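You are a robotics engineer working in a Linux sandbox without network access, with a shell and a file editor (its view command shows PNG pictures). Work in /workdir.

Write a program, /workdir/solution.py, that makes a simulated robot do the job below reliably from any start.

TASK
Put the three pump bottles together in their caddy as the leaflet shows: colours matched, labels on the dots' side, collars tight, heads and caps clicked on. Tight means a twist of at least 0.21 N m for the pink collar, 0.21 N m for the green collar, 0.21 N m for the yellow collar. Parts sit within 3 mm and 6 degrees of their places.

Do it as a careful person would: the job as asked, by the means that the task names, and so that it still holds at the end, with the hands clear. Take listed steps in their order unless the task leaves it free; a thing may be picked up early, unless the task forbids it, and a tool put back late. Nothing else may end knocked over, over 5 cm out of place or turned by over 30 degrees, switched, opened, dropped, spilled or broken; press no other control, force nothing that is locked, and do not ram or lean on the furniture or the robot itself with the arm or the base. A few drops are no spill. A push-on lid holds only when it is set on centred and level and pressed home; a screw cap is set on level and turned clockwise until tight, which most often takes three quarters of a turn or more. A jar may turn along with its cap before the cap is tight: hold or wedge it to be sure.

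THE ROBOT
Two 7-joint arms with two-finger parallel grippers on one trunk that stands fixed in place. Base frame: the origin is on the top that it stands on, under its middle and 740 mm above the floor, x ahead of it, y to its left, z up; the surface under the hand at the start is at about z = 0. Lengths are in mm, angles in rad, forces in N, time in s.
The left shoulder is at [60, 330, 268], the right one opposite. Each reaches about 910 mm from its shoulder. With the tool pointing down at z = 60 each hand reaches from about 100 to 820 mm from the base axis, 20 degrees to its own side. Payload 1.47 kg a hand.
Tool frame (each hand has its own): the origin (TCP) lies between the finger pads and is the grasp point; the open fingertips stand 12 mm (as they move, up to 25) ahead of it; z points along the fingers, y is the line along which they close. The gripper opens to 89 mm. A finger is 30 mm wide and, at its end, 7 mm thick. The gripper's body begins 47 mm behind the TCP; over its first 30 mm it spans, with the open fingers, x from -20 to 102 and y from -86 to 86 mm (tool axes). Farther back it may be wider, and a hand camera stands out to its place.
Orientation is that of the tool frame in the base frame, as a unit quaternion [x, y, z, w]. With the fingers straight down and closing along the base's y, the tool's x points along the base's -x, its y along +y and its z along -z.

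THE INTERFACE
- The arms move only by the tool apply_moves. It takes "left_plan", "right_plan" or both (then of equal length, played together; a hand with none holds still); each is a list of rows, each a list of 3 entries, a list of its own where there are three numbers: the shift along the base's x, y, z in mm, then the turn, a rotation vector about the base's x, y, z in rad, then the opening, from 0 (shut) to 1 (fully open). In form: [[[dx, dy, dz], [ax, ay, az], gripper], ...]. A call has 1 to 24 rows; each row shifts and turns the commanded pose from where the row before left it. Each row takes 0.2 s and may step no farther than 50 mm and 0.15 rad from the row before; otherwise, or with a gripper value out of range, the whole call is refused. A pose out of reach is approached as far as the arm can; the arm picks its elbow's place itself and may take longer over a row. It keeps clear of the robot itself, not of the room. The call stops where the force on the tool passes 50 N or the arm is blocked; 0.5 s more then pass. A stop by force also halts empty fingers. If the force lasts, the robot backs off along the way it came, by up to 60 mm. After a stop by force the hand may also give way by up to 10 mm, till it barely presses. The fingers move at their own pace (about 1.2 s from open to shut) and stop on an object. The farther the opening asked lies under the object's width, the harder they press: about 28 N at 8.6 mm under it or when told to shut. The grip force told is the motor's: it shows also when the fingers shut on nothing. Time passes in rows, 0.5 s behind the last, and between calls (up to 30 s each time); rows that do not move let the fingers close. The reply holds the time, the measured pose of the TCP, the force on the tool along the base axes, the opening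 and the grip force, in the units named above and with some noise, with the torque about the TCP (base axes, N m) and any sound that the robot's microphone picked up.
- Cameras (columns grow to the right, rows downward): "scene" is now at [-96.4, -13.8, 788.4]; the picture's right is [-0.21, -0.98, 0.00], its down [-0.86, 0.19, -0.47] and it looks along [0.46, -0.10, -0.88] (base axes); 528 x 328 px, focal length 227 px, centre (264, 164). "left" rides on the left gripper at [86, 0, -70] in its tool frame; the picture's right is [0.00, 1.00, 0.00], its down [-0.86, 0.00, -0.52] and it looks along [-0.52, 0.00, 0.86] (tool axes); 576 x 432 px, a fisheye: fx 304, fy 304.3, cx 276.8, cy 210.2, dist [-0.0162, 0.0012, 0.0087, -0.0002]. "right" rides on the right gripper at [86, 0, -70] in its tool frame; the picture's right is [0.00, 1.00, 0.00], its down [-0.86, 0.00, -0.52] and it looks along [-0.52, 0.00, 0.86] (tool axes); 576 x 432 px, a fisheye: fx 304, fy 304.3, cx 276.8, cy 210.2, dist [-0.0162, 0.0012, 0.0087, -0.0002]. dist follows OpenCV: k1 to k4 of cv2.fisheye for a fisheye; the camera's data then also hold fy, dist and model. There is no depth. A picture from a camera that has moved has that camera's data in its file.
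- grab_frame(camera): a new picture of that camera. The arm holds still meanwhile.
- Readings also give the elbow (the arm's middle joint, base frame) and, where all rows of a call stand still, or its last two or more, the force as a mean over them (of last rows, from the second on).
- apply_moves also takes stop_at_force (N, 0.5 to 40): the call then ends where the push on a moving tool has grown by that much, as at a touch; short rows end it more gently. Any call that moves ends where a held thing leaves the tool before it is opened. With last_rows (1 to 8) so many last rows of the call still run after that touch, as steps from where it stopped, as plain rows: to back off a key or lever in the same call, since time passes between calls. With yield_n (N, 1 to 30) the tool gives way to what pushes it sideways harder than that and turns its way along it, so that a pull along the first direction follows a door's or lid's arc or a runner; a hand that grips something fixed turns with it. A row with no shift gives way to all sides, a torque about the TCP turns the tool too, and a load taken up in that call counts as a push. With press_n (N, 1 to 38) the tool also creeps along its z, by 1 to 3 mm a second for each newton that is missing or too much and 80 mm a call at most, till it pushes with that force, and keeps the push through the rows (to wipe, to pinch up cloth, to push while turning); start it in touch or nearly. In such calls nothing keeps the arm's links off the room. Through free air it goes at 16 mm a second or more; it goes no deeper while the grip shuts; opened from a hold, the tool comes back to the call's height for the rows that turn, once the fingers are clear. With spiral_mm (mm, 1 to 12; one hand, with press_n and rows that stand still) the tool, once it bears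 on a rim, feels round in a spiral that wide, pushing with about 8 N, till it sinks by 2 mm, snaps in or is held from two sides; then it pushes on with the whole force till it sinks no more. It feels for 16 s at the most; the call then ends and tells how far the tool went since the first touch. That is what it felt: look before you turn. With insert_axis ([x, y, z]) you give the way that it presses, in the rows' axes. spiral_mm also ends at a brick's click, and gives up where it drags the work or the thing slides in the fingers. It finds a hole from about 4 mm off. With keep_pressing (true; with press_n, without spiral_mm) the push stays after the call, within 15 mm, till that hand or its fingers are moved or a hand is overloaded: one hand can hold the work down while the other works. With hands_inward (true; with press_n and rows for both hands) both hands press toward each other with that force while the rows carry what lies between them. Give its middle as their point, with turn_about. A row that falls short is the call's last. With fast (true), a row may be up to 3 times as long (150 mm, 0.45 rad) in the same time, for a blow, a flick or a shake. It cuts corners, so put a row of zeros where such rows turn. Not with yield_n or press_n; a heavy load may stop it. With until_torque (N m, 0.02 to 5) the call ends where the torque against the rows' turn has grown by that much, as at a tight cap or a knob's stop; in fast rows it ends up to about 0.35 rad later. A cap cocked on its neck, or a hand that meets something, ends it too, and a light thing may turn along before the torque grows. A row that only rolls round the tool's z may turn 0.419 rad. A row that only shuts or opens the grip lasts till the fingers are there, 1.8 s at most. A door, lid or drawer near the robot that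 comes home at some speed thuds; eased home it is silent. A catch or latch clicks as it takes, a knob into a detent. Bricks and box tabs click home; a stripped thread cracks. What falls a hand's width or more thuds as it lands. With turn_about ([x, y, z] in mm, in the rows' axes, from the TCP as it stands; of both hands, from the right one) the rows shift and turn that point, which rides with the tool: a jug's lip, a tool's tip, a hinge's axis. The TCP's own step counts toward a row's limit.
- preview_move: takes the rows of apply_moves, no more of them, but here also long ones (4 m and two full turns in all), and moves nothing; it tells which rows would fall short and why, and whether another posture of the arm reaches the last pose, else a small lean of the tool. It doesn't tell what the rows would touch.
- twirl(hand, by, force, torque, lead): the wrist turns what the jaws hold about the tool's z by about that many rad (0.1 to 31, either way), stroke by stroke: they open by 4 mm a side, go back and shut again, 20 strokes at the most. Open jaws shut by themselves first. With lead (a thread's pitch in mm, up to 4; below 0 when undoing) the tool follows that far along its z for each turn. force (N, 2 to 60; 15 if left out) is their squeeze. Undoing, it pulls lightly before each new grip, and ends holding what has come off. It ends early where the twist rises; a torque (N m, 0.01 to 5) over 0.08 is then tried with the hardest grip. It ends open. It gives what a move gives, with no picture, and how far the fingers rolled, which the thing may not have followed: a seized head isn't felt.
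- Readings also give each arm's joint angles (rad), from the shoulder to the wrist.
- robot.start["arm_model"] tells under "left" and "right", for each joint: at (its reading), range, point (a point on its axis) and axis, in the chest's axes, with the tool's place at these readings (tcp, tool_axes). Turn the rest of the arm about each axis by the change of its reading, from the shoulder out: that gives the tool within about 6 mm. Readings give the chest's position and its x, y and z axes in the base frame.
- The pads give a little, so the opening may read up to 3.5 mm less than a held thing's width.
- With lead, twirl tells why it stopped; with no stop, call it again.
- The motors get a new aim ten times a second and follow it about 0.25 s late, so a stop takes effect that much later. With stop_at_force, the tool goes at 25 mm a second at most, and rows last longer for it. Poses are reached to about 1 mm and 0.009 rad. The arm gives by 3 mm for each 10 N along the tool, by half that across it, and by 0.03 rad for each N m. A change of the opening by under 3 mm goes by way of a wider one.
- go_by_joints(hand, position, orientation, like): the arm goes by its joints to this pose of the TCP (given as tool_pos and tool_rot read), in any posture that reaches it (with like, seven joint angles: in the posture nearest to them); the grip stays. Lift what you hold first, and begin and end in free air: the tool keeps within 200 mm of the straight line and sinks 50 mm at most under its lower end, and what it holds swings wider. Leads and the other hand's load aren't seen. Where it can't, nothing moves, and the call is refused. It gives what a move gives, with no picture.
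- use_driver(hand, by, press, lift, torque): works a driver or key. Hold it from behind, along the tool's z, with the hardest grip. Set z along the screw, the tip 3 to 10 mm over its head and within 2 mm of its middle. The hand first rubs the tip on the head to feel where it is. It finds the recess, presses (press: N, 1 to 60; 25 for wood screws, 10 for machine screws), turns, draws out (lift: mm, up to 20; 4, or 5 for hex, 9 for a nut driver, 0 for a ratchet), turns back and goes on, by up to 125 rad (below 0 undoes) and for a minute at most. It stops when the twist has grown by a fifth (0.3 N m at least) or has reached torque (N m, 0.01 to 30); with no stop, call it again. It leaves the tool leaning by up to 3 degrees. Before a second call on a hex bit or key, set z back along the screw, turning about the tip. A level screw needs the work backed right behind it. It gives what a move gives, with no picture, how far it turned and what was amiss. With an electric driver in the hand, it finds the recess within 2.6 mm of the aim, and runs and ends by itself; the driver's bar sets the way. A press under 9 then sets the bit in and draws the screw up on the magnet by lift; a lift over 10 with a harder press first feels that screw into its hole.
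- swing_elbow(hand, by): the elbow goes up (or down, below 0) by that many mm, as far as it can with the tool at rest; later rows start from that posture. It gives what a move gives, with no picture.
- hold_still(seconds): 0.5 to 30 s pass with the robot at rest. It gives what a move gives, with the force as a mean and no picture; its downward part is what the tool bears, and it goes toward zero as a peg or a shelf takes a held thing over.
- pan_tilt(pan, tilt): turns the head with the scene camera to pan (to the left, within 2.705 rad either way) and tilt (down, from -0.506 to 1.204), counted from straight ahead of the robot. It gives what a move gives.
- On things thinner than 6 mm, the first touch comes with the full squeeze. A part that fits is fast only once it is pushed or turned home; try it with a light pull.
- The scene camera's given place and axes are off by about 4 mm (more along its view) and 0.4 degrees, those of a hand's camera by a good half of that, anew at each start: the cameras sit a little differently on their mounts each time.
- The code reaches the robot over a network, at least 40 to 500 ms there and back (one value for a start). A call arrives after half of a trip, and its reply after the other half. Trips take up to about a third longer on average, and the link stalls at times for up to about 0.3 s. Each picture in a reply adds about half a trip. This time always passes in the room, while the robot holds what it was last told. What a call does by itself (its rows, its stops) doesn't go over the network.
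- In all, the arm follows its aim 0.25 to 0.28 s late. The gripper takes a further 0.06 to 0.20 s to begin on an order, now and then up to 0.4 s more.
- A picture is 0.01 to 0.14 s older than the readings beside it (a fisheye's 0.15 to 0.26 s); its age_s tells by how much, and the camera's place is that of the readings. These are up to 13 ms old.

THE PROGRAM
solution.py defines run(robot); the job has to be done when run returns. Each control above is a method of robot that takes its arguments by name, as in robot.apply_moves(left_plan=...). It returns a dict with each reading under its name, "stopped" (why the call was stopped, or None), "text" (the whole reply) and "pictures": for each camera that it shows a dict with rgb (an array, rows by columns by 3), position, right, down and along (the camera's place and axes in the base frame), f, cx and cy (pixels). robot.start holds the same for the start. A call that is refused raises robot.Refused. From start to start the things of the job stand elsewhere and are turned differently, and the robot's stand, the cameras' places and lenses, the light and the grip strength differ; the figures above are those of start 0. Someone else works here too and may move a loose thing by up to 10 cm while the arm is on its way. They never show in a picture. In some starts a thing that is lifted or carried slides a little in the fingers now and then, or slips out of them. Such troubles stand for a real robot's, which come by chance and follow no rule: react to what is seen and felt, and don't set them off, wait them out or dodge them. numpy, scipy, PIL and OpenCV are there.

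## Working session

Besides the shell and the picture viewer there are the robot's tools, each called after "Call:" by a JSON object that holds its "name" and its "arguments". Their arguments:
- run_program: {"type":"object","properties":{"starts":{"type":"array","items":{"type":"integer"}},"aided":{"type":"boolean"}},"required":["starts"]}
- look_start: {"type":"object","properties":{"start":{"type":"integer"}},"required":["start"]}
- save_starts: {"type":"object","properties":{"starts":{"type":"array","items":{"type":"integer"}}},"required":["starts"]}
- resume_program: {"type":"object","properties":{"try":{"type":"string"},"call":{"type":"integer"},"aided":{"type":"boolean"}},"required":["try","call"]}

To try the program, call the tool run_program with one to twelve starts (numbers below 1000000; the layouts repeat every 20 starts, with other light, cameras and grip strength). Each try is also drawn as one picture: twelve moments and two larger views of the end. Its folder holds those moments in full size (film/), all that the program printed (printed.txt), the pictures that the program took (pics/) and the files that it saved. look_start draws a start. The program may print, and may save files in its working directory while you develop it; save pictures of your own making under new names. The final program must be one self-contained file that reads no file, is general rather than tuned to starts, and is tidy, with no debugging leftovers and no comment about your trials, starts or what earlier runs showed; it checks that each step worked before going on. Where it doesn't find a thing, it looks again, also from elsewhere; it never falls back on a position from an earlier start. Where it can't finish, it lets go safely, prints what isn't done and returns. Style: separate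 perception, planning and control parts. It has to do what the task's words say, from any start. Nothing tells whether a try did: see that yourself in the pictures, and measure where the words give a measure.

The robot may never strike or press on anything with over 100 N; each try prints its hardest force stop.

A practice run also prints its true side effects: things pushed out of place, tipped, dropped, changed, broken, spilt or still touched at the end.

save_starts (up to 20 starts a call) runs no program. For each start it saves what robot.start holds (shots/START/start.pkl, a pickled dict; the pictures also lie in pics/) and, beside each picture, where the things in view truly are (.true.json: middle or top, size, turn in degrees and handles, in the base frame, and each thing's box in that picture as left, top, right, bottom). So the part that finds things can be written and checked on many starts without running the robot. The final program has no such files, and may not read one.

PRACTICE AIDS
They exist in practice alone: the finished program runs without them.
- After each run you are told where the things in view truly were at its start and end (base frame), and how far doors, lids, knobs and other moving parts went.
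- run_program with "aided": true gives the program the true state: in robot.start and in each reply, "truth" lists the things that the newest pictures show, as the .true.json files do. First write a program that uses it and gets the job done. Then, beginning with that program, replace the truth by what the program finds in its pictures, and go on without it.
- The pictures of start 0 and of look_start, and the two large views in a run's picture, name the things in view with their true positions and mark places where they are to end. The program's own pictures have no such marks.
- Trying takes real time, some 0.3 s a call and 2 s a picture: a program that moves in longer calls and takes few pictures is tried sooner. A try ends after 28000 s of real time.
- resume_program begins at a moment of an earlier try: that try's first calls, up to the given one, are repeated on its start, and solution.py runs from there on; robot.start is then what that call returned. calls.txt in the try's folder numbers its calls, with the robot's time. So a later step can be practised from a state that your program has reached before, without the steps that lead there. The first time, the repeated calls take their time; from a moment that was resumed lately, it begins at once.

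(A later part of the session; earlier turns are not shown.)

```bash
cd /workdir && cat src/b_models.py
```

```text
# ======================================================================================
# Models of the parts, the furniture and the robot
# ======================================================================================

COLOURS = ("pink", "green", "yellow")
STEPS = ("bottle", "pump", "collar", "head", "cap")
HANDS = ("left", "right")

# A part's z axis points up when it is assembled; labels, nozzles and the caddy's dots face its -y.
POCKETS = {"pink": -75.0, "green": 0.0, "yellow": 75.0}
SEAT_HEIGHTS = {"bottle": 10.0, "pump": 116.0, "collar": 103.0, "head": 136.5, "cap": 94.0}
CADDY_HEIGHT = 40.0
BOARD_HEIGHT = 8.0
RACK_HEIGHT = 116.0
RACK_BOARD_OFFSET = 88.0
LEAFLET_SHEET = make_pose((0, 0, 0), turn(Y * math.radians(30.3)))
TABLE = ((20.0, 700.0), (-740.0, 530.0))

# A mark tells poses with like outlines apart. Its score is gain * (layer - reference - threshold),
# with the reference taken at a second set of points if there is one.
Mark = namedtuple("Mark", "points normals layer gain threshold reference", defaults=[None])


class Shape:
    """What a kind of thing looks like, in its own frame."""

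    def __init__(self, blocks, contours=None, tint=0.5, marks=(), spins=1, flips=False, spacing=3.0):
        self.blocks = blocks
        self.solid = Solid.of(blocks)
        self.contours = contours or blocks
        self.contour_vertices = [block.vertices() for block in self.contours]
        self.tint = tint
        self.marks = marks
        self.middle = blocks[0].frame[:3, 3]
        self.vertices = np.vstack([block.corners for block in blocks])
        self.size = norm(self.vertices - self.middle).max()
        self.cloud = np.vstack([block.surface(spacing) for block in blocks])
        turns = [np.eye(4)] + [turned(np.eye(4), X * math.pi, self.middle)] * flips
        self.lookalikes = [flip @ make_pose(rotation=turn(Z * spin)) for flip in turns for spin in circle(spins)]


def square(half, zs, radius=0.0, x=0.0):
    return box((x - half, x + half), (-half, half), zs, radius)


def make_shapes():
    label = lattice([-10, 0, 10], [-23], [44, 56, 68]).reshape(-1, 3)
    nozzle = np.array([[0, -y, 10.5] for y in (11.5, 12.5, 13.5)])
    pockets = [square(23.75, (CADDY_HEIGHT, CADDY_HEIGHT), x=x) for x in POCKETS.values()]
    dots = [rod((x, -39, 20), (x, -37, 20), 6.0) for x in POCKETS.values()]
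    return {
        "bottle": Shape([square(22.9, (0, 83), 5.0), disc(17.1, 83, 89), disc(11.05, 89, 106)],
                        spins=4, flips=True,
                        marks=[Mark(label, -Y, "tint", -4.0, 0.25), Mark(ring(7, 100, 6), None, "tint", 8.0, 0.25)]),
        "pump": Shape([disc(6.5, 2.6, 17), disc(10.6, 0, 2.6), disc(5.6, -27, 0),
                       disc(2.85, 17, 29, white=True), disc(2.0, -96, -27, white=True)], spacing=2.5),
        "collar": Shape([disc(15.55, 0, 18)], flips=True,
                        marks=[Mark(ring(9.8, 18), Z, "luma", 3.0, -0.2, ring(13.8, 18)),
                               Mark(ring(9.8, 0), -Z, "luma", -3.0, -0.2, ring(13.8, 0))]),
        "head": Shape([disc(8.5, 0, 15), rod((0, -7, 10.5), (0, -14.7, 10.5), 2.4)], spins=24, flips=True,
                      marks=[Mark(nozzle, None, "tint", 4.0, 0.15),
                             Mark(ring(1.5, 15, 6), Z, "luma", 2.0, -0.25, ring(6.5, 15, 6)),
                             Mark(ring(1.5, 0, 6), -Z, "luma", -2.0, -0.25, ring(6.5, 0, 6))], spacing=2.5),
        "cap": Shape([disc(19.3, 0, 64), disc(20.0, 0, 8)], tint=0.2, flips=True,
                     marks=[Mark(ring(20, 4), ring(1, 0), "tint", 4.0, 0.0, ring(19.3, 16))]),
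        "caddy": Shape([box((-114, 114), (-38, 38), (0, CADDY_HEIGHT), 12.0)] + dots, spacing=4.0,
                       contours=[box((-114, 114), (-38, 38), (CADDY_HEIGHT, CADDY_HEIGHT), 12.0)] + pockets),
        "board": Shape([box((-120, 120), (-125, 125), (0, BOARD_HEIGHT), 10.0)], tint=0.17, spacing=5.0,
                       contours=[box((-120, 120), (-125, 125), (BOARD_HEIGHT, BOARD_HEIGHT), 10.0)]),
        "rack": Shape([box((-15, 15), (-102, 102), (108, RACK_HEIGHT))]
                      + [box((-17, 17), (side * 93, side * 103), (0, RACK_HEIGHT)) for side in (-1, 1)],
                      spacing=4.0),
        "leaflet": Shape([box((-2, 6), (-215, 215), (0, 310), frame=LEAFLET_SHEET),
                          box((0, 200), (-215, 215), (0, 6)), box((100, 200), (-215, 215), (0, 170))],
                         contours=[box((0, 0), (-210, 210), (7, 306), frame=LEAFLET_SHEET)], spacing=9.0),
        "post": Shape([disc(43, 0, 85), box((-130, 62), (-26, 26), (78, 104)),
                       rod((0, 0, 90), (-110, 0, 600), 27)], spacing=7.0),
    }


SHAPES = make_shapes()


class Thing:
    """Something on the table, with what is believed about it."""

    def __init__(self, kind, colour=None, pose=None):
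        self.kind, self.colour, self.shape = kind, colour, SHAPES[kind]
        self.name = f"{colour} {kind}" if colour else kind
        self.pose = pose
        self.since = 0  # the first view that shows it where it is now
        self.seated = False

    def at(self, pose):
        return Thing(self.kind, self.colour, pose)

    @property
    def middle(self):
        return to_outer(self.pose, self.shape.middle)

    @property
    def solid(self):
        return self.shape.solid.at(self.pose)

    @property
    def cloud(self):
        return to_outer(self.pose, self.shape.cloud)


FULL_OPENING = 89.0
CAMERA_MOUNT = make_pose((85.65, 0, -70.25), turn(Y * -0.5433) @ turn(Z * math.pi / 2))
HAND_BODY = [box((-22, 22), (-45, 45), (-78, -47)), box((-38, 38), (-52, 52), (-150, -76), 30.0),
             box((-57, -30), (-18, 18), (-120, -77)), disc(48, -250, -150)]
HAND_CAMERA = [box((66, 107), (-18, 18), (-100, -57)), box((30, 90), (-18, 18), (-127, -82))]


def finger_angle(opening):
    return math.asin((opening / 2 - 9) / 55)


def tip_reach(opening):
    """How far the fingertips stand ahead of the tool's origin."""
    return 55 * math.cos(finger_angle(opening)) - 29.9


def finger_blocks(opening):
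    """The fingers and their knuckles, in the tool frame."""
    inner, tip, angle = opening / 2, tip_reach(opening), finger_angle(opening) + 0.42
    knuckle = np.array([35 + 50 * math.sin(angle), -91 + 50 * math.cos(angle)])
    blocks = []
    for side in (-1, 1):
        blocks.append(box((-15, 15), (side * inner, side * (inner + 9)), (tip - 8, tip)))
        blocks.append(box((-15, 15), (side * inner, side * (inner + 12.5)), (tip - 46, tip - 8)))
        for start, end in (((inner + 11, tip - 46), knuckle), ((35, -91), knuckle)):
            ends = np.array([[0, side * start[0], start[1]], [0, side * end[0], end[1]]])
            along = unit(ends[1] - ends[0])
            frame = make_pose(ends.mean(0), np.column_stack([X, np.cross(along, X), along]))
            blocks.append(Block(frame, (17, 9, norm(ends[1] - ends[0]) / 2 + 7)))
    return blocks


class Kinematics:
    """One arm's joints, as a product of turns about their axes."""

    LINK_RADIUS = 52.0

    def __init__(self, model, chest):
        self.zero = np.array(model["at"])
        self.limits = np.array(model["range"])
        self.points = to_outer(chest, model["point"])
        self.axes = unit(np.array(model["axis"]) @ chest[:3, :3].T)
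        tool_axes = Rotation.from_matrix(np.array(model["tool_axes"]).T).as_matrix()
        self.tool = chest @ make_pose(model["tcp"], tool_axes)
        self.base = self.points[0] * [1, 1, 0]
        self.cross = np.cross(np.eye(3), self.axes[:, None])

    def forward(self, joints):
        """The tool's pose, and a point on each joint's axis with that axis."""
        angles = (joints - self.zero)[:, None, None]
        turns = np.eye(3) + np.sin(angles) * self.cross + (1 - np.cos(angles)) * (self.cross @ self.cross)
        links = np.tile(np.eye(4), (7, 1, 1))
        links[:, :3, :3] = turns
        links[:, :3, 3] = self.points - (turns @ self.points[:, :, None])[..., 0]
        for index in range(1, 7):
            links[index] = links[index - 1] @ links[index]
        points = (links[:, :3, :3] @ self.points[:, :, None])[..., 0] + links[:, :3, 3]
        return links[6] @ self.tool, points, (links[:, :3, :3] @ self.axes[:, :, None])[..., 0]

    def follow(self, joints, goal, rounds=4, untwist=False):
        """The joints that reach the goal with the least motion, as the arm picks them, or None."""
        joints = np.array(joints, float)
        for _ in range(rounds + 1):
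            tool, points, axes = self.forward(joints)
            shift, rotation = difference(goal, tool)
            error = np.concatenate([shift / 300, rotation])
            twist = np.zeros(7)
            twist[2] = -0.5 * joints[2] * untwist
            if norm(error) < 0.003 and abs(twist[2]) < 0.02:
                return joints
            levers = (tool[:3, 3] - points) / 300
            speeds = axes[:, [1, 2, 0]] * levers[:, [2, 0, 1]] - axes[:, [2, 0, 1]] * levers[:, [1, 2, 0]]
            jacobian = np.hstack([speeds, axes]).T
            error = error * min(1, 0.4 / (norm(error) + 1e-9)) - jacobian @ twist
            joints += twist + jacobian.T @ np.linalg.solve(jacobian @ jacobian.T + 1e-4 * np.eye(6), error)
        return None

    def natural(self, goal):
        """The joints for a pose with the tool pointing down and the elbow up, or None."""
        bearing = heading(goal[:3, 3] - self.base)
        roll = wrap(bearing - heading(goal[:3, 0]))
        joints = self.follow([bearing * self.axes[0, 2], 0, 0, 2, 0, 1.3, roll], goal, 25, untwist=True)
        if joints is None:
            return None
        joints[6] = wrap(joints[6])
        return joints if self.slack(joints) > 0.1 else None

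    def slack(self, joints):
        """How far the joints are from their nearest limit."""
        return min((joints - self.limits[:, 0]).min(), (self.limits[:, 1] - joints).min())

    def spine(self, joints):
        """Points along the middle of the arm, from its foot to above the wrist."""
        tool, points, _ = self.forward(joints)
        return np.array([self.base, points[1], points[3], points[5], to_outer(tool, -Z * 240)])

    def blocks(self, joints):
        spine = self.spine(joints)
        links = [rod(start, end, self.LINK_RADIUS) for start, end in zip(spine, spine[1:])]
        return links + [rod(self.base, self.base + Z * 14, 64)]
```

```bash
cd /workdir && sed -n 1,330p src/c_perception.py
```

```text
# ======================================================================================
# Perception
# ======================================================================================

EDGE_BIAS = 0.4  # px by which a coloured outline shows inside its true place
EDGE_NOISE = 0.45  # px
GOOD_FIT = 0.55  # share of an outline that must lie on edges in the pictures

# What is expected of a pose: it is near the anchor, with these spreads of shift and turn along the axes.
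Prior = namedtuple("Prior", "anchor axes spread")
Edges = namedtuple("Edges", "points normals offsets expected")


def layer(logs, name):
    """Brightness or the strength of a colour, from log RGB values relative to the table's."""
    if name == "luma":
        return logs.mean(-1)
    red, blue = logs[..., 0] - logs[..., 1], logs[..., 2] - logs[..., 1]
    if name == "pink":
        return np.maximum(0.88 * red + 0.47 * blue, 0)
    if name == "green":
        return np.maximum(-0.9 * red - 0.2 * blue, 0)
    if name == "yellow":
        return np.maximum(-0.9 * blue - 1.35 * abs(red), 0)
    return np.clip(0.55 * red - 0.83 * blue, 0, 0.25)


class Camera:
    """What is learnt about a hand's camera: how it sits on its mount, and the table's colour in it."""

    def __init__(self):
        self.offset = np.eye(4)
        self.balance(np.full(3, 110.0))

    def balance(self, table_colour):
        levels = np.arange(256)[:, None, None] / table_colour
        self.logs = np.log(0.92 * levels + 0.08).astype(np.float32)


class View:
    """A picture from a hand's camera, with the robot's shape when it was taken."""

    def __init__(self, picture, camera, robot_solid, number):
        self.image = np.ascontiguousarray(picture["rgb"], np.uint8)
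        self.camera, self.robot_solid, self.number = camera, robot_solid, number
        axes = np.column_stack([picture["right"], picture["down"], picture["along"]])
        self.told_pose = make_pose(picture["position"], Rotation.from_matrix(axes).as_matrix())
        self.focal = np.array([picture["f"], picture["fy"]])
        self.centre = np.array([picture["cx"], picture["cy"]])
        self.distortion = np.append(np.asarray(picture["dist"])[::-1], 1.0)

    @property
    def pose(self):
        return self.told_pose @ self.camera.offset

    @property
    def eye(self):
        return self.pose[:3, 3]

    def project(self, points):
        """The pixels of the points, and which of them fall into the usable part of the picture."""
        local = to_inner(self.pose, points)
        radius = np.hypot(local[..., 0], local[..., 1]) + 1e-9
        angle = np.arctan2(radius, local[..., 2])
        scale = angle * np.polyval(self.distortion, np.minimum(angle, 1.3) ** 2) / radius
        pixels = local[..., :2] * scale[..., None] * self.focal + self.centre
        inside = (abs(pixels - [288, 193]) < [282, 187]).all(-1) & (angle < 1.0)
        return pixels, inside

    def rays(self, pixels):
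        flat = (pixels - self.centre) / self.focal
        radius = norm(flat) + 1e-9
        angle = radius
        for _ in range(5):
            angle = radius / np.polyval(self.distortion, angle ** 2)
        local = np.concatenate([flat * (np.sin(angle) / radius)[..., None], np.cos(angle)[..., None]], -1)
        return local @ self.pose[:3, :3].T

    def colours(self, pixels):
        """RGB values at a two-dimensional array of pixels."""
        return cv2.remap(self.image, pixels.astype(np.float32), None, cv2.INTER_LINEAR)

    def layer(self, name, colours=None):
        return layer(cv2.LUT(self.image if colours is None else colours, self.camera.logs), name)

    def free_pixels(self, solid):
        """A coarse mask of the pixels that do not show the solid."""
        height, width = self.image.shape[:2]
        columns, rows = np.meshgrid(np.arange(4, width, 8), np.arange(4, height, 8))
        ends = self.eye + self.rays(np.column_stack([columns.ravel(), rows.ravel()]))
        free = np.isinf(solid.first_hit(self.eye, ends, 2.0)).reshape(rows.shape)
        return cv2.resize(free.astype(np.float32), (width, height))

    def cover(self, things):
        """A mask of the pixels that the things take up."""
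        mask = np.zeros(self.image.shape[:2], np.uint8)
        for thing in things:
            for block in thing.shape.blocks:
                pixels, inside = self.project(to_outer(thing.pose, block.corners))
                if inside.any():
                    cv2.fillConvexPoly(mask, cv2.convexHull(pixels.round().astype(np.int32)), 1)
        return cv2.dilate(mask, np.ones((5, 5), np.uint8)) > 0


def vote(evidence, points, doubt=0.6):
    """The weighted mean of image values at the points, over (view, values, weights) triples."""
    total, weight = np.zeros(points.shape[:-1]), np.full(points.shape[:-1], doubt)
    for view, values, weights in evidence:
        pixels, inside = view.project(points)
        columns, rows = (pixels[inside] + 0.5).astype(int).T
        total[inside] += values[rows, columns] * weights[rows, columns]
        weight[inside] += weights[rows, columns]
    return total / weight


def peaks(scores, count, spacing):
    """The indices of the highest local maxima."""
    indices = np.argwhere(scores >= ndimage.maximum_filter(scores, spacing))
    return [tuple(index) for index in indices[np.argsort(-scores[tuple(indices.T)])[:count]]]


def table_grid(step, z):
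    (near, far), (right, left) = TABLE
    return lattice(np.arange(near, far, step), np.arange(right, left, step), [z])[:, :, 0]


# ---- Outlines and edges --------------------------------------------------------------

def outline(thing, view):
    """Points on the thing's outline, their outward normals, and which of them are white on colour."""
    shape, eye = thing.shape, to_inner(thing.pose, view.eye)
    axes = axes_along(shape.middle - eye)
    step = np.clip(shape.size * view.focal[0] / norm(shape.middle - eye) / 16, 1.5, 5)
    points, tangents, white = [], [], []
    for index, (block, vertices) in enumerate(zip(shape.contours, shape.contour_vertices)):
        flat = (vertices - eye) @ axes
        flat = flat[:, :2] / np.maximum(flat[:, 2:], 20) * view.focal[0]
        starts = cv2.convexHull(flat.astype(np.float32), returnPoints=False)[:, 0]
        ends = np.roll(starts, -1)
        lengths = norm(flat[ends] - flat[starts]) + 1e-9
        marks = np.arange(0, lengths.sum(), step)
        sides = np.minimum(np.searchsorted(lengths.cumsum(), marks, "right"), len(starts) - 1)
        along = vertices[ends[sides]] - vertices[starts[sides]]
        found = vertices[ends[sides]] - along * ((lengths.cumsum()[sides] - marks) / lengths[sides])[:, None]
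        keep = np.ones(len(found), bool)
        if shape.contours is shape.blocks and len(shape.blocks) > 1:
            others = shape.solid.only([not other.white and other is not block for other in shape.blocks])
            hits = others.first_hit(eye, found, -0.8 if block.white else 0.2)
            keep = np.isfinite(hits) & (hits > 0.999) if block.white else np.isinf(hits)
        points.append(found[keep])
        tangents.append(along[keep])
        white.append(np.full(keep.sum(), block.white))
    points = np.vstack(points)
    normals = unit(np.cross(np.vstack(tangents), points - eye))
    return to_outer(thing.pose, points), normals @ thing.pose[:3, :3].T, np.concatenate(white)


def find_edges(thing, view, others, twins, reach):
    """Looks for the thing's outline within reach (px) of where it is expected.

    Points behind other things are left out, and so are those that stand against things of the same colour.
    The normals come back scaled to px per mm, the offsets in px.
    """
    points, normals, white = outline(thing, view)
    eye = view.eye
    pixels, usable = view.project(points)
    usable &= others.first_hit(eye, points, 0.5) > 1
    usable &= view.robot_solid.first_hit(eye, points, 0.5) > 1
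    usable &= white | np.isinf(twins.first_hit(eye, points, 0.8))
    points, normals, white, pixels = points[usable], normals[usable], white[usable], pixels[usable]
    if not len(points):
        return Edges(points, normals, np.zeros(0), 0)
    scale = view.focal[0] / norm(points - eye)
    outward = view.project(points + normals / scale[:, None])[0] - pixels
    steps = np.arange(-reach - 4, reach + 4.1, 0.5)
    colours = view.colours(pixels[:, None] + steps[:, None] * outward[:, None])
    if thing.colour:
        values = view.layer(thing.colour, colours) * np.where(white, -0.6, 1)[:, None]
        contrast = (values[:, 3:-13] + values[:, 5:-11] - values[:, 11:-5] - values[:, 13:-3]) / 2
        least = 0.35 * thing.shape.tint * np.where(white, 0.4, 1)
    else:
        values = view.layer("luma", colours)
        contrast, least = abs(values[:, 6:-10] - values[:, 10:-6]), 0.07
    best = (contrast * (1 - 0.4 * (steps[8:-8] / reach) ** 2)).argmax(1)
    rows = np.arange(len(points))
    window = colours[rows[:, None], best[:, None] + np.arange(2, 15)].astype(float)
    inner, outer = window[:, :2].mean(1), window[:, -2:].mean(1)
    step = inner - outer
    share = ((window - outer[:, None]) * step[:, None]).sum(2) / (norm(step)[:, None] ** 2 + 1e-6)
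    fine = (np.clip(share, -0.2, 1.2)[:, 1:-1].sum(1) - 5.5) * 0.5
    found = (contrast[rows, best] > least) & (abs(fine) < 1.6) & (norm(step) > 7)
    offsets = steps[best + 8] + fine + (EDGE_BIAS * ~white if thing.colour else 0)
    return Edges(points[found], (normals * scale[:, None])[found], offsets[found], len(points))


def edge_slopes(edges, pivot):
    """How the edges' places change with a shift and a turn about the pivot."""
    return np.hstack([edges.normals, np.cross(edges.points - pivot, edges.normals)])


def robust_step(slopes, offsets, weights, stiffness, pull, tolerance):
    """Weighted least squares with a prior, giving way to outliers."""
    step = np.zeros(len(pull))
    for _ in range(4):
        weighted = slopes.T * weights / (1 + ((offsets - slopes @ step) / tolerance) ** 2) ** 2
        step = np.linalg.solve(weighted @ slopes + stiffness, weighted @ offsets + stiffness @ pull)
    return step


def loose_prior(pose, shift=15.0, angle=0.3):
    return Prior(pose, np.eye(3), [shift] * 3 + [angle] * 3)


def upright_prior(pose, shift=15.0, lean=0.002):
    return Prior(pose, np.eye(3), [shift, shift, 0.1, lean, lean, 0.3])


# ---- Candidate poses -----------------------------------------------------------------

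def trial_rotations(kind):
    """Ways that a part may stand, lean or lie, grouped by tilt."""
    spins = circle(24)[:6] if kind == "bottle" else [0]
    groups = [[turn(Z * spin) for spin in spins]]
    for tilts, ways in [([25, 47, 68], circle(24))] + [([90], ways) for ways in circle(24).reshape(2, 4, 3).swapaxes(0, 1)]:
        groups.append([turn(Z * way) @ turn(Y * math.radians(tilt)) for tilt in tilts for way in ways.flat])
    return groups


def template(shape, step):
    """Points inside and just outside the coloured blocks, relative to the middle, with their weights."""
    solid = shape.solid.only([not block.white for block in shape.blocks])
    span = np.arange(-80, 80, step)
    points = lattice(span, span, span).reshape(-1, 3)
    distances = solid.distance(points + shape.middle)
    pick = np.random.default_rng(0).permutation
    core = pick(points[(distances < -1) & (distances > -3 * step)])[:120]
    shell = pick(points[(distances > step) & (distances < 2.6 * step)])[:120]
    return np.vstack([core, shell]), np.repeat([1 / len(core), -0.7 / len(shell)], [len(core), len(shell)])


def match_template(evidence, thing, place, supports):
    """The best poses near a place, one for each group of tilts, from where the colour fills space."""
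    shape = thing.shape
    step, roam = (4.0, 7) if shape.size > 30 and thing.kind != "pump" else (2.5, 5)
    points, weights = template(shape, step)
    reach = math.ceil(norm(points).max() / step) + 1
    trials = [[(rotation, support - ((shape.vertices - shape.middle) @ rotation[2]).min())
               for rotation in group for support in supports(rotation)] for group in trial_rotations(thing.kind)]
    heights = [height for group in trials for _, height in group]
    span = np.arange(-reach - roam, reach + roam + 1) * step
    levels = np.arange(min(heights) - reach * step, max(heights) + (reach + 1) * step, step)
    volume = vote(evidence, lattice(place[0] + span, place[1] + span, levels))
    strides = np.array(volume.strides) // volume.itemsize
    shifts = lattice(np.arange(-roam, roam + 1), np.arange(-roam, roam + 1), [0]).reshape(-1, 3)
    bases = ((shifts + [reach + roam, reach + roam, 0]) @ strides).astype(int)
    matches = []
    for group in filter(None, trials):
        best = []
        for rotation, height in group:
            cells = np.round((points @ rotation.T + (height - levels[0]) * Z) / step).astype(int) @ strides
            scores = volume.ravel()[bases[:, None] + cells] @ weights
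            middle = [place[0], place[1], height] + shifts[scores.argmax()] * step
            best.append((scores.max(), make_pose(middle - rotation @ shape.middle, rotation)))
        matches.append(max(best, key=lambda match: match[0]))
    return matches


def triangulate_features(views):
    """Points in space at which the pictures show the same small pattern."""
    detector, matcher = cv2.SIFT_create(700, contrastThreshold=0.02), cv2.BFMatcher()
    features = []
    for view in views:
        spots, codes = detector.detectAndCompute(cv2.cvtColor(view.image, cv2.COLOR_RGB2GRAY), None)
        if len(spots) > 10:
            features.append((view.eye, view.rays(np.array([spot.pt for spot in spots])), codes))
    points = [np.zeros((0, 3))]
    for (eye_a, rays_a, codes_a), (eye_b, rays_b, codes_b) in itertools.combinations(features, 2):
        pairs = [(first.queryIdx, first.trainIdx) for first, second in matcher.knnMatch(codes_a, codes_b, 2)
                 if first.distance < 0.8 * second.distance]
        if not pairs:
            continue
        a, b = rays_a[[pair[0] for pair in pairs]], rays_b[[pair[1] for pair in pairs]]
        across = np.cross(a, b)
        range_a = (np.cross(eye_b - eye_a, b) * across).sum(1) / (norm(across) ** 2 + 1e-9)
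        gap = abs(unit(across) @ (eye_b - eye_a))
        points.append((eye_a + a * range_a[:, None])[(gap < 4) & (range_a > 100) & (norm(across) > 0.15)])
    return np.vstack(points)


# ---- The scene -----------------------------------------------------------------------

class Scene:
    """Everything on the table, kept up to date from the hand cameras' pictures."""

    def __init__(self):
        self.cameras = {hand: Camera() for hand in HANDS}
        self.views = []
        self.view_count = 0
        self.caddy = Thing("caddy")
        self.parts = {(kind, colour): Thing(kind, colour) for kind in STEPS for colour in COLOURS}
        self.boards = []
        self.leaflet, self.rack = Thing("leaflet"), Thing("rack")
        self.post = Thing("post", pose=np.eye(4))

    def add_view(self, hand, picture, robot_solid):
        view = View(picture, self.cameras[hand], robot_solid, self.view_count)
        self.views = self.views[-44:] + [view]
        self.view_count += 1
        return view

    def things(self, without=()):
        """All things whose place is known, except the boards."""
        things = [self.caddy, self.leaflet, self.rack, self.post, *self.parts.values()]
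        return [thing for thing in things if thing.pose is not None and thing not in without]

    def moved(self, thing, pose):
        """Notes that the earlier pictures no longer hold for the thing."""
        thing.pose, thing.since = pose, self.view_count

    def seat(self, part):
        """The part's pose in the finished set."""
        return self.caddy.pose @ make_pose((POCKETS[part.colour], 0, SEAT_HEIGHTS[part.kind]))

    def views_of(self, thing, count=6):
        """The nearest pictures that show the thing where it is now."""
        middle = thing.middle
        views = [view for view in self.views if view.number >= thing.since and view.project(middle)[1]]
        return sorted(views, key=lambda view: norm(view.eye - middle))[:count]
```

```bash
cd /workdir && sed -n 330,631p src/c_perception.py
```

```text
        return sorted(views, key=lambda view: norm(view.eye - middle))[:count]

    def supports(self, place):
        """The heights of the surfaces on which something near the place may rest."""
        heights = [0.0]
        if any(board.solid.distance(place[None] * [1, 1, 0])[0] < 30 for board in self.boards):
            heights.append(BOARD_HEIGHT)
        if self.caddy.pose is not None and self.caddy.solid.distance(place[None] * [1, 1, 0])[0] < 5:
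            heights += [SEAT_HEIGHTS["bottle"], CADDY_HEIGHT]
        return heights

    # -- Fitting outlines to edges

    def edges(self, thing, views, reach):
        others = [other for other in self.things() if other.name != thing.name]
        twins = Solid.union(other.solid for other in others if thing.colour and other.colour == thing.colour)
        solid = Solid.union(other.solid for other in others)
        return [find_edges(thing, view, solid, twins, reach) for view in views]

    def fit(self, jobs, reaches, calibrate=False):
        """Moves things, and if asked the cameras too, till their outlines lie on edges in the pictures.

        Each job is a thing with its views and its prior.
        """
        cameras = list(self.cameras.values()) if calibrate else []
        size = 6 * (len(jobs) + len(cameras))
        for reach in reaches:
            stiffness, pull, rows = np.zeros((size, size)), np.zeros(size), []
            for index, (thing, views, prior) in enumerate(jobs):
                own = slice(6 * index, 6 * index + 6)
                axes = np.kron(np.eye(2), prior.axes)
                stiffness[own, own] = axes / np.square(prior.spread) @ axes.T
                pull[own] = np.concatenate([to_outer(prior.anchor, thing.shape.middle) - thing.middle,
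                                            difference(prior.anchor, thing.pose)[1]])
                for view, edges in zip(views, self.edges(thing, views, reach)):
                    slopes = np.zeros((len(edges.offsets), size))
                    slopes[:, own] = edge_slopes(edges, thing.middle)
                    if calibrate:
                        start = 6 * (len(jobs) + cameras.index(view.camera))
                        to_camera = np.kron(np.eye(2), view.pose[:3, :3])
                        slopes[:, start:start + 6] = -edge_slopes(edges, view.eye) @ to_camera
                    weight = min(1, thing.shape.size ** 0.5 * 4 / max(edges.expected, 1)) / EDGE_NOISE ** 2
                    rows.append((slopes, edges.offsets, np.full(len(slopes), weight)))
            for index, camera in enumerate(cameras, len(jobs)):
                own = slice(6 * index, 6 * index + 6)
                stiffness[own, own] = np.diag(np.repeat([3.0, 0.005], 3) ** -2)
                pull[own] = np.concatenate(difference(np.eye(4), camera.offset))
            if not rows:
                return
            step = robust_step(*map(np.concatenate, zip(*rows)), stiffness, pull, 0.5 + reach / 2).reshape(-1, 6)
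            for (thing, _, _), change in zip(jobs, step):
                thing.pose = shifted(turned(thing.pose, change[3:], thing.middle), change[:3])
            for camera, change in zip(cameras, step[len(jobs):]):
                camera.offset = camera.offset @ make_pose(change[:3], turn(change[3:]))

    def quality(self, thing, views):
        """The share of the thing's visible outline that lies on edges in the pictures."""
        edges = self.edges(thing, views, 3)
        on_edge = sum(np.exp(-(each.offsets / 1.3) ** 2).sum() for each in edges)
        return on_edge / (sum(each.expected for each in edges) + 5)

    def mark_score(self, thing, pose, views):
        """How well the pictures show labels, nozzles, rims and holes where this pose puts them."""
        others = Solid.union(other.solid for other in self.things([thing]))
        body = thing.shape.solid.only([0]).at(pose)
        score = 0.0
        for mark in thing.shape.marks:
            name = thing.colour if mark.layer == "tint" else mark.layer
            points = to_outer(pose, mark.points)
            total, weight = 0.0, 0.1
            for view in views:
                pixels, seen = view.project(points)
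                towards = view.eye - points
                if mark.normals is None:
                    weights = np.isinf(body.first_hit(view.eye, points, 1.5)) * 1.0
                else:
                    weights = np.maximum((mark.normals @ pose[:3, :3].T * unit(towards)).sum(1) - 0.2, 0)
                weights *= seen * (250 / norm(towards)) ** 2
                if not weights.any():
                    continue
                weights *= Solid.union([others, view.robot_solid]).first_hit(view.eye, points) > 1
                values = view.layer(name, view.colours(pixels[None]))[0]
                if mark.reference is not None:
                    reference = view.project(to_outer(pose, mark.reference))[0]
                    values = values - view.layer(name, view.colours(reference[None]))[0]
                total += (weights * np.clip(values - mark.threshold, -0.25, 0.25)).mean()
                weight += weights.mean()
            score += mark.gain * total / weight
        return score

    def choose_lookalike(self, thing, views):
        """Turns the thing to the one among its like poses that its marks speak for; gives their score."""
        poses = [thing.pose @ lookalike for lookalike in thing.shape.lookalikes]
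        scores = [self.mark_score(thing, pose, views) + 0.4 * (pose[2, 2] > 0.5) for pose in poses]
        thing.pose = poses[np.argmax(scores)]
        return max(scores)

    def resting_heights(self, thing, place, rotation):
        """The heights at which the part's lowest point may be; an upright pump can only hang."""
        if thing.kind == "pump" and rotation[2, 2] > 0.95:
            return [RACK_HEIGHT + thing.shape.vertices[:, 2].min()]
        return self.supports(place) if place[2] < RACK_HEIGHT else []

    def resting_prior(self, thing):
        """The prior for a part that stands or lies flat on a surface, if it nearly does."""
        shape, rotation = thing.shape, thing.pose[:3, :3]
        up = rotation[2]
        lying_round = thing.kind != "bottle" and abs(up[2]) < 0.7
        flat = unit(up * [1, 1, 0]) if lying_round else np.round(up / abs(up).max() * 0.51)
        correction = np.cross(rotation @ flat, Z)
        if norm(correction) > max(0.05, 1.8 / shape.size):
            return None
        pose = turned(thing.pose, correction, thing.middle)
        solid_vertices = shape.blocks[0].corners if thing.kind == "head" else shape.vertices
        bottom = to_outer(pose, solid_vertices)[:, 2].min()
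        drop = min((height - bottom for height in self.resting_heights(thing, thing.middle, rotation)), key=abs)
        if abs(drop) > 2.5:
            return None
        along = unit(pose[:3, 2] * [1, 1, 0]) if lying_round else X
        axes = np.column_stack([along, np.cross(Z, along), Z])
        return Prior(shifted(pose, Z * drop), axes, [15, 15, 0.1, 0.3 if lying_round else 0.002, 0.002, 0.3])

    def refine(self, part, reaches=(5, 3, 2)):
        """Fits a loose part to the pictures that show it; gives the quality of the fit."""
        views = self.views_of(part)
        sway = 0.01 if part.kind == "pump" and tilt_of(part.pose) < 0.1 else 0.3
        self.fit([(part, views, loose_prior(part.pose, angle=sway))], reaches)
        part.marks = self.choose_lookalike(part, self.views_of(part, 12 if part.kind == "bottle" else 4))
        self.fit([(part, views, loose_prior(part.pose, angle=sway))], (2, 2))
        prior = self.resting_prior(part)
        if prior:
            part.pose = prior.anchor
            self.fit([(part, views, prior)], (2, 2))
        return self.quality(part, views)

    # -- Finding things

    def evidence(self, thing, views):
        """For each view, where it shows the thing's colour and how much each pixel counts."""
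        known = [other for other in self.things([thing]) if other.kind not in ("leaflet", "post")]
        twins = [other for other in known if other.colour == thing.colour]
        big = [other.solid for other in self.things() if other.kind in ("leaflet", "post")]
        triples = []
        for view in views:
            values = np.clip(view.layer(thing.colour) / thing.shape.tint * 3 - 0.9, 0, 1)
            weights = view.free_pixels(Solid.union([view.robot_solid, *big])) * ~view.cover(twins)
            triples.append((view, values, weights * np.where(view.cover(known), 0.3 + 0.7 * values, 1)))
        return triples

    def candidate_places(self, thing, evidence, near):
        """The places at which the pictures agree most on a patch of the thing's colour and size."""
        heights = [{"bottle": 25, "cap": 25, "pump": RACK_HEIGHT + 8}.get(thing.kind, 11)]
        if near is not None:
            heights += [CADDY_HEIGHT + 10] + [8] * (thing.kind == "pump")
        radius = {"bottle": 22, "cap": 17, "collar": 13}.get(thing.kind, 7) / 4
        found = []
        for height in heights:
            grid = table_grid(4, height)
            votes = vote(evidence, grid)
            scores = ndimage.gaussian_filter(votes, radius / 2)
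            scores -= 0.6 * ndimage.gaussian_filter(votes, radius * 1.8)
            if near is not None:
                scores *= 1 / (1 + (norm((grid - near)[..., :2]) / 400) ** 2)
            found += [(scores[index], grid[index]) for index in peaks(scores, 3, 9)]
        found.sort(key=lambda entry: -entry[0])
        return [place for score, place in found[:3] if score > max(0.08, 0.5 * found[0][0])]

    def find(self, part, near=None):
        """Searches the pictures that still hold for the part; gives the quality of the best fit."""
        part.pose = None
        views = [view for view in self.views if view.number >= part.since]
        evidence = self.evidence(part, views)
        matches = []
        for place in self.candidate_places(part, evidence, near):
            shown = [triple for triple in evidence if triple[0].project(place)[1]]
            matches += match_template(shown, part, place,
                                      lambda rotation: self.resting_heights(part, place, rotation))
        matches.sort(key=lambda match: -match[0])
        results = [(0.0, 0.0, None)]
        for score, pose in matches[:7]:
            if score > 0.75 * matches[0][0]:
                part.pose = pose
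                quality = self.refine(part, (6, 4, 3, 2))
                bonus = 0.04 * (self.resting_prior(part) is not None) + 0.05 * part.marks
                results.append((quality + bonus, quality, part.pose))
        _, quality, pose = max(results, key=lambda result: result[0])
        part.pose = pose if quality > 0.35 else None
        return quality

    def learn_table_colour(self):
        grid = table_grid(12, 0).reshape(-1, 3)
        for camera in self.cameras.values():
            logs = []
            for view in (view for view in self.views if view.camera is camera):
                pixels, seen = view.project(grid)
                seen &= view.robot_solid.first_hit(view.eye, grid) > 1
                logs.append(np.log(view.colours(pixels[None])[0][seen] + 1.0))
            logs = np.vstack(logs)
            camera.balance(np.exp(np.median(logs - logs[:, 1:2], 0) + np.median(logs[:, 1])))

    def find_leaflet(self):
        """Finds the leaning sheet from its print: the plane that holds most of the raised features."""
        points = triangulate_features(self.views)
        points = points[(points[:, 2] > 25) & (points[:, 2] < 275) & (abs(points[:, 0] - 550) < 250)]
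        feet = points - points[:, 2:] * LEAFLET_SHEET[:3, 2] / LEAFLET_SHEET[2, 2]
        best, best_angle = feet[:0], 0.0
        for angle in np.arange(-0.3, 0.3, 0.01):
            depths = feet @ level(angle)
            for depth in np.arange(300, 700, 3):
                if (abs(depths - depth) < 5).sum() > len(best):
                    best, best_angle = feet[abs(depths - depth) < 5], angle
        if len(best) >= 15:
            axes = turn(Z * best_angle)
            depths, sides = (best @ axes)[:, :2].T
            sides = max((sides[(sides >= start) & (sides < start + 420)] for start in sides), key=len)
            middle = [np.median(depths), (sides.min() + sides.max()) / 2, 0]
            self.leaflet.pose = make_pose(axes @ middle, axes)
            views = self.views_of(self.leaflet, 10)
            play = max(210 - np.ptp(sides) / 2, 4)
            poses = [self.leaflet.pose @ make_pose(Y * side) for side in np.arange(-play, play, 2)]
            self.leaflet.pose = max(poses, key=lambda pose: self.quality(self.leaflet.at(pose), views))

    def find_caddy(self):
        """Finds the caddy by the rims of its three pockets, then the side that has the dots."""
        caddy = self.caddy
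        views = [view for view in self.views if view.number >= caddy.since]
        evidence = []
        for view in views:
            luma = view.layer("luma")
            detail = np.clip(luma - cv2.GaussianBlur(luma, (0, 0), 6), -0.2, 0.2)
            evidence.append((view, detail, view.free_pixels(view.robot_solid)))
        grid = table_grid(2.5, CADDY_HEIGHT)
        relief = vote(evidence, grid, 1.5).astype(np.float32)
        span = np.arange(-44, 45) * 2.5
        pockets = Solid.of(caddy.shape.contours[1:])
        scores = []
        for angle in circle(72)[:36]:
            flat = lattice(span, span, [CADDY_HEIGHT]).reshape(-1, 3) @ turn(Z * angle)
            inside = Solid(pockets.frames, pockets.halves + Z * 50, pockets.radii).distance(flat)
            kernel = (np.sign(inside) * (abs(inside) < 6)).reshape(len(span), -1)
            scores.append(cv2.filter2D(relief, -1, kernel - (kernel != 0) * kernel.sum() / abs(kernel).sum()))
        results = []
        for index, row, column in peaks(np.array(scores), 3, 9):
            caddy.pose = make_pose(grid[row, column] * [1, 1, 0], turn(Z * circle(72)[index]))
            views = self.views_of(caddy, 8)
            self.fit([(caddy, views, upright_prior(caddy.pose))], (6, 4, 3))
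            results.append((self.quality(caddy, views), caddy.pose))
        quality, pose = max(results, key=lambda result: result[0])
        caddy.pose = pose
        return quality

    def dots_score(self, pose):
        """How strongly the pictures show the three dots where this pose of the caddy puts them."""
        score = 0.0
        for colour, x in POCKETS.items():
            dot = to_outer(pose, [[x, -38, 20]])
            others = Solid.union(part.solid for part in self.things([self.caddy]))
            total, weight = 0.0, 0.1
            for view in self.views_of(self.caddy, 20):
                pixels, seen = view.project(dot)
                facing = -pose[:3, 1] @ unit(view.eye - dot[0]) - 0.2
                if seen[0] and facing > 0 and Solid.union([others, view.robot_solid]).first_hit(view.eye, dot) > 1:
                    total += facing * (min(view.layer(colour, view.colours(pixels[None]))[0, 0], 0.3) - 0.1)
                    weight += facing
            score += total / weight
        return score

    def orient_caddy(self):
        """Turns the caddy's frame so that the dots face its -y; gives the lead over the other way."""
        poses = [self.caddy.pose, self.caddy.pose @ make_pose(rotation=turn(Z * math.pi))]
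        scores = [self.dots_score(pose) for pose in poses]
        self.caddy.pose = poses[np.argmax(scores)]
        return abs(scores[0] - scores[1])

    def find_boards(self):
        self.boards = []
        wood = Thing("board", "wood")
        grid = table_grid(5, BOARD_HEIGHT)
        votes = vote(self.evidence(wood, self.views), grid)
        scores = ndimage.uniform_filter(votes, 49, mode="constant")
        for index in peaks(scores, 2, 60):
            if scores[index] > 0.35:
                board = Thing("board", "wood", make_pose(grid[index] * [1, 1, 0]))
                self.fit([(board, self.views_of(board, 8), upright_prior(board.pose))], (14, 10, 7, 5, 3, 2))
                self.boards.append(board)

    def find_rack(self):
        """The rack is where the pumps hang."""
        pumps = [self.parts["pump", colour] for colour in COLOURS]
        feet = np.array([pump.pose[:3, 3] * [1, 1, 0] for pump in pumps if pump.pose is not None])
        if len(feet) == len(pumps):
            along = np.linalg.svd(feet - feet.mean(0))[2][0]
            self.rack.pose = make_pose(feet.mean(0), turn(Z * (heading(along) + math.pi / 2)))

    def calibrate(self):
        """Learns how the cameras sit on their mounts from the caddy and the parts that rest flat."""
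        jobs = [(self.caddy, self.views_of(self.caddy, 24), upright_prior(self.caddy.pose))]
        for part in self.parts.values():
            prior = part.pose is not None and part.kind in ("bottle", "collar") and self.resting_prior(part)
            if prior:
                jobs.append((part, self.views_of(part, 10), prior))
        self.fit(jobs, (5, 3, 2, 2), calibrate=True)
```

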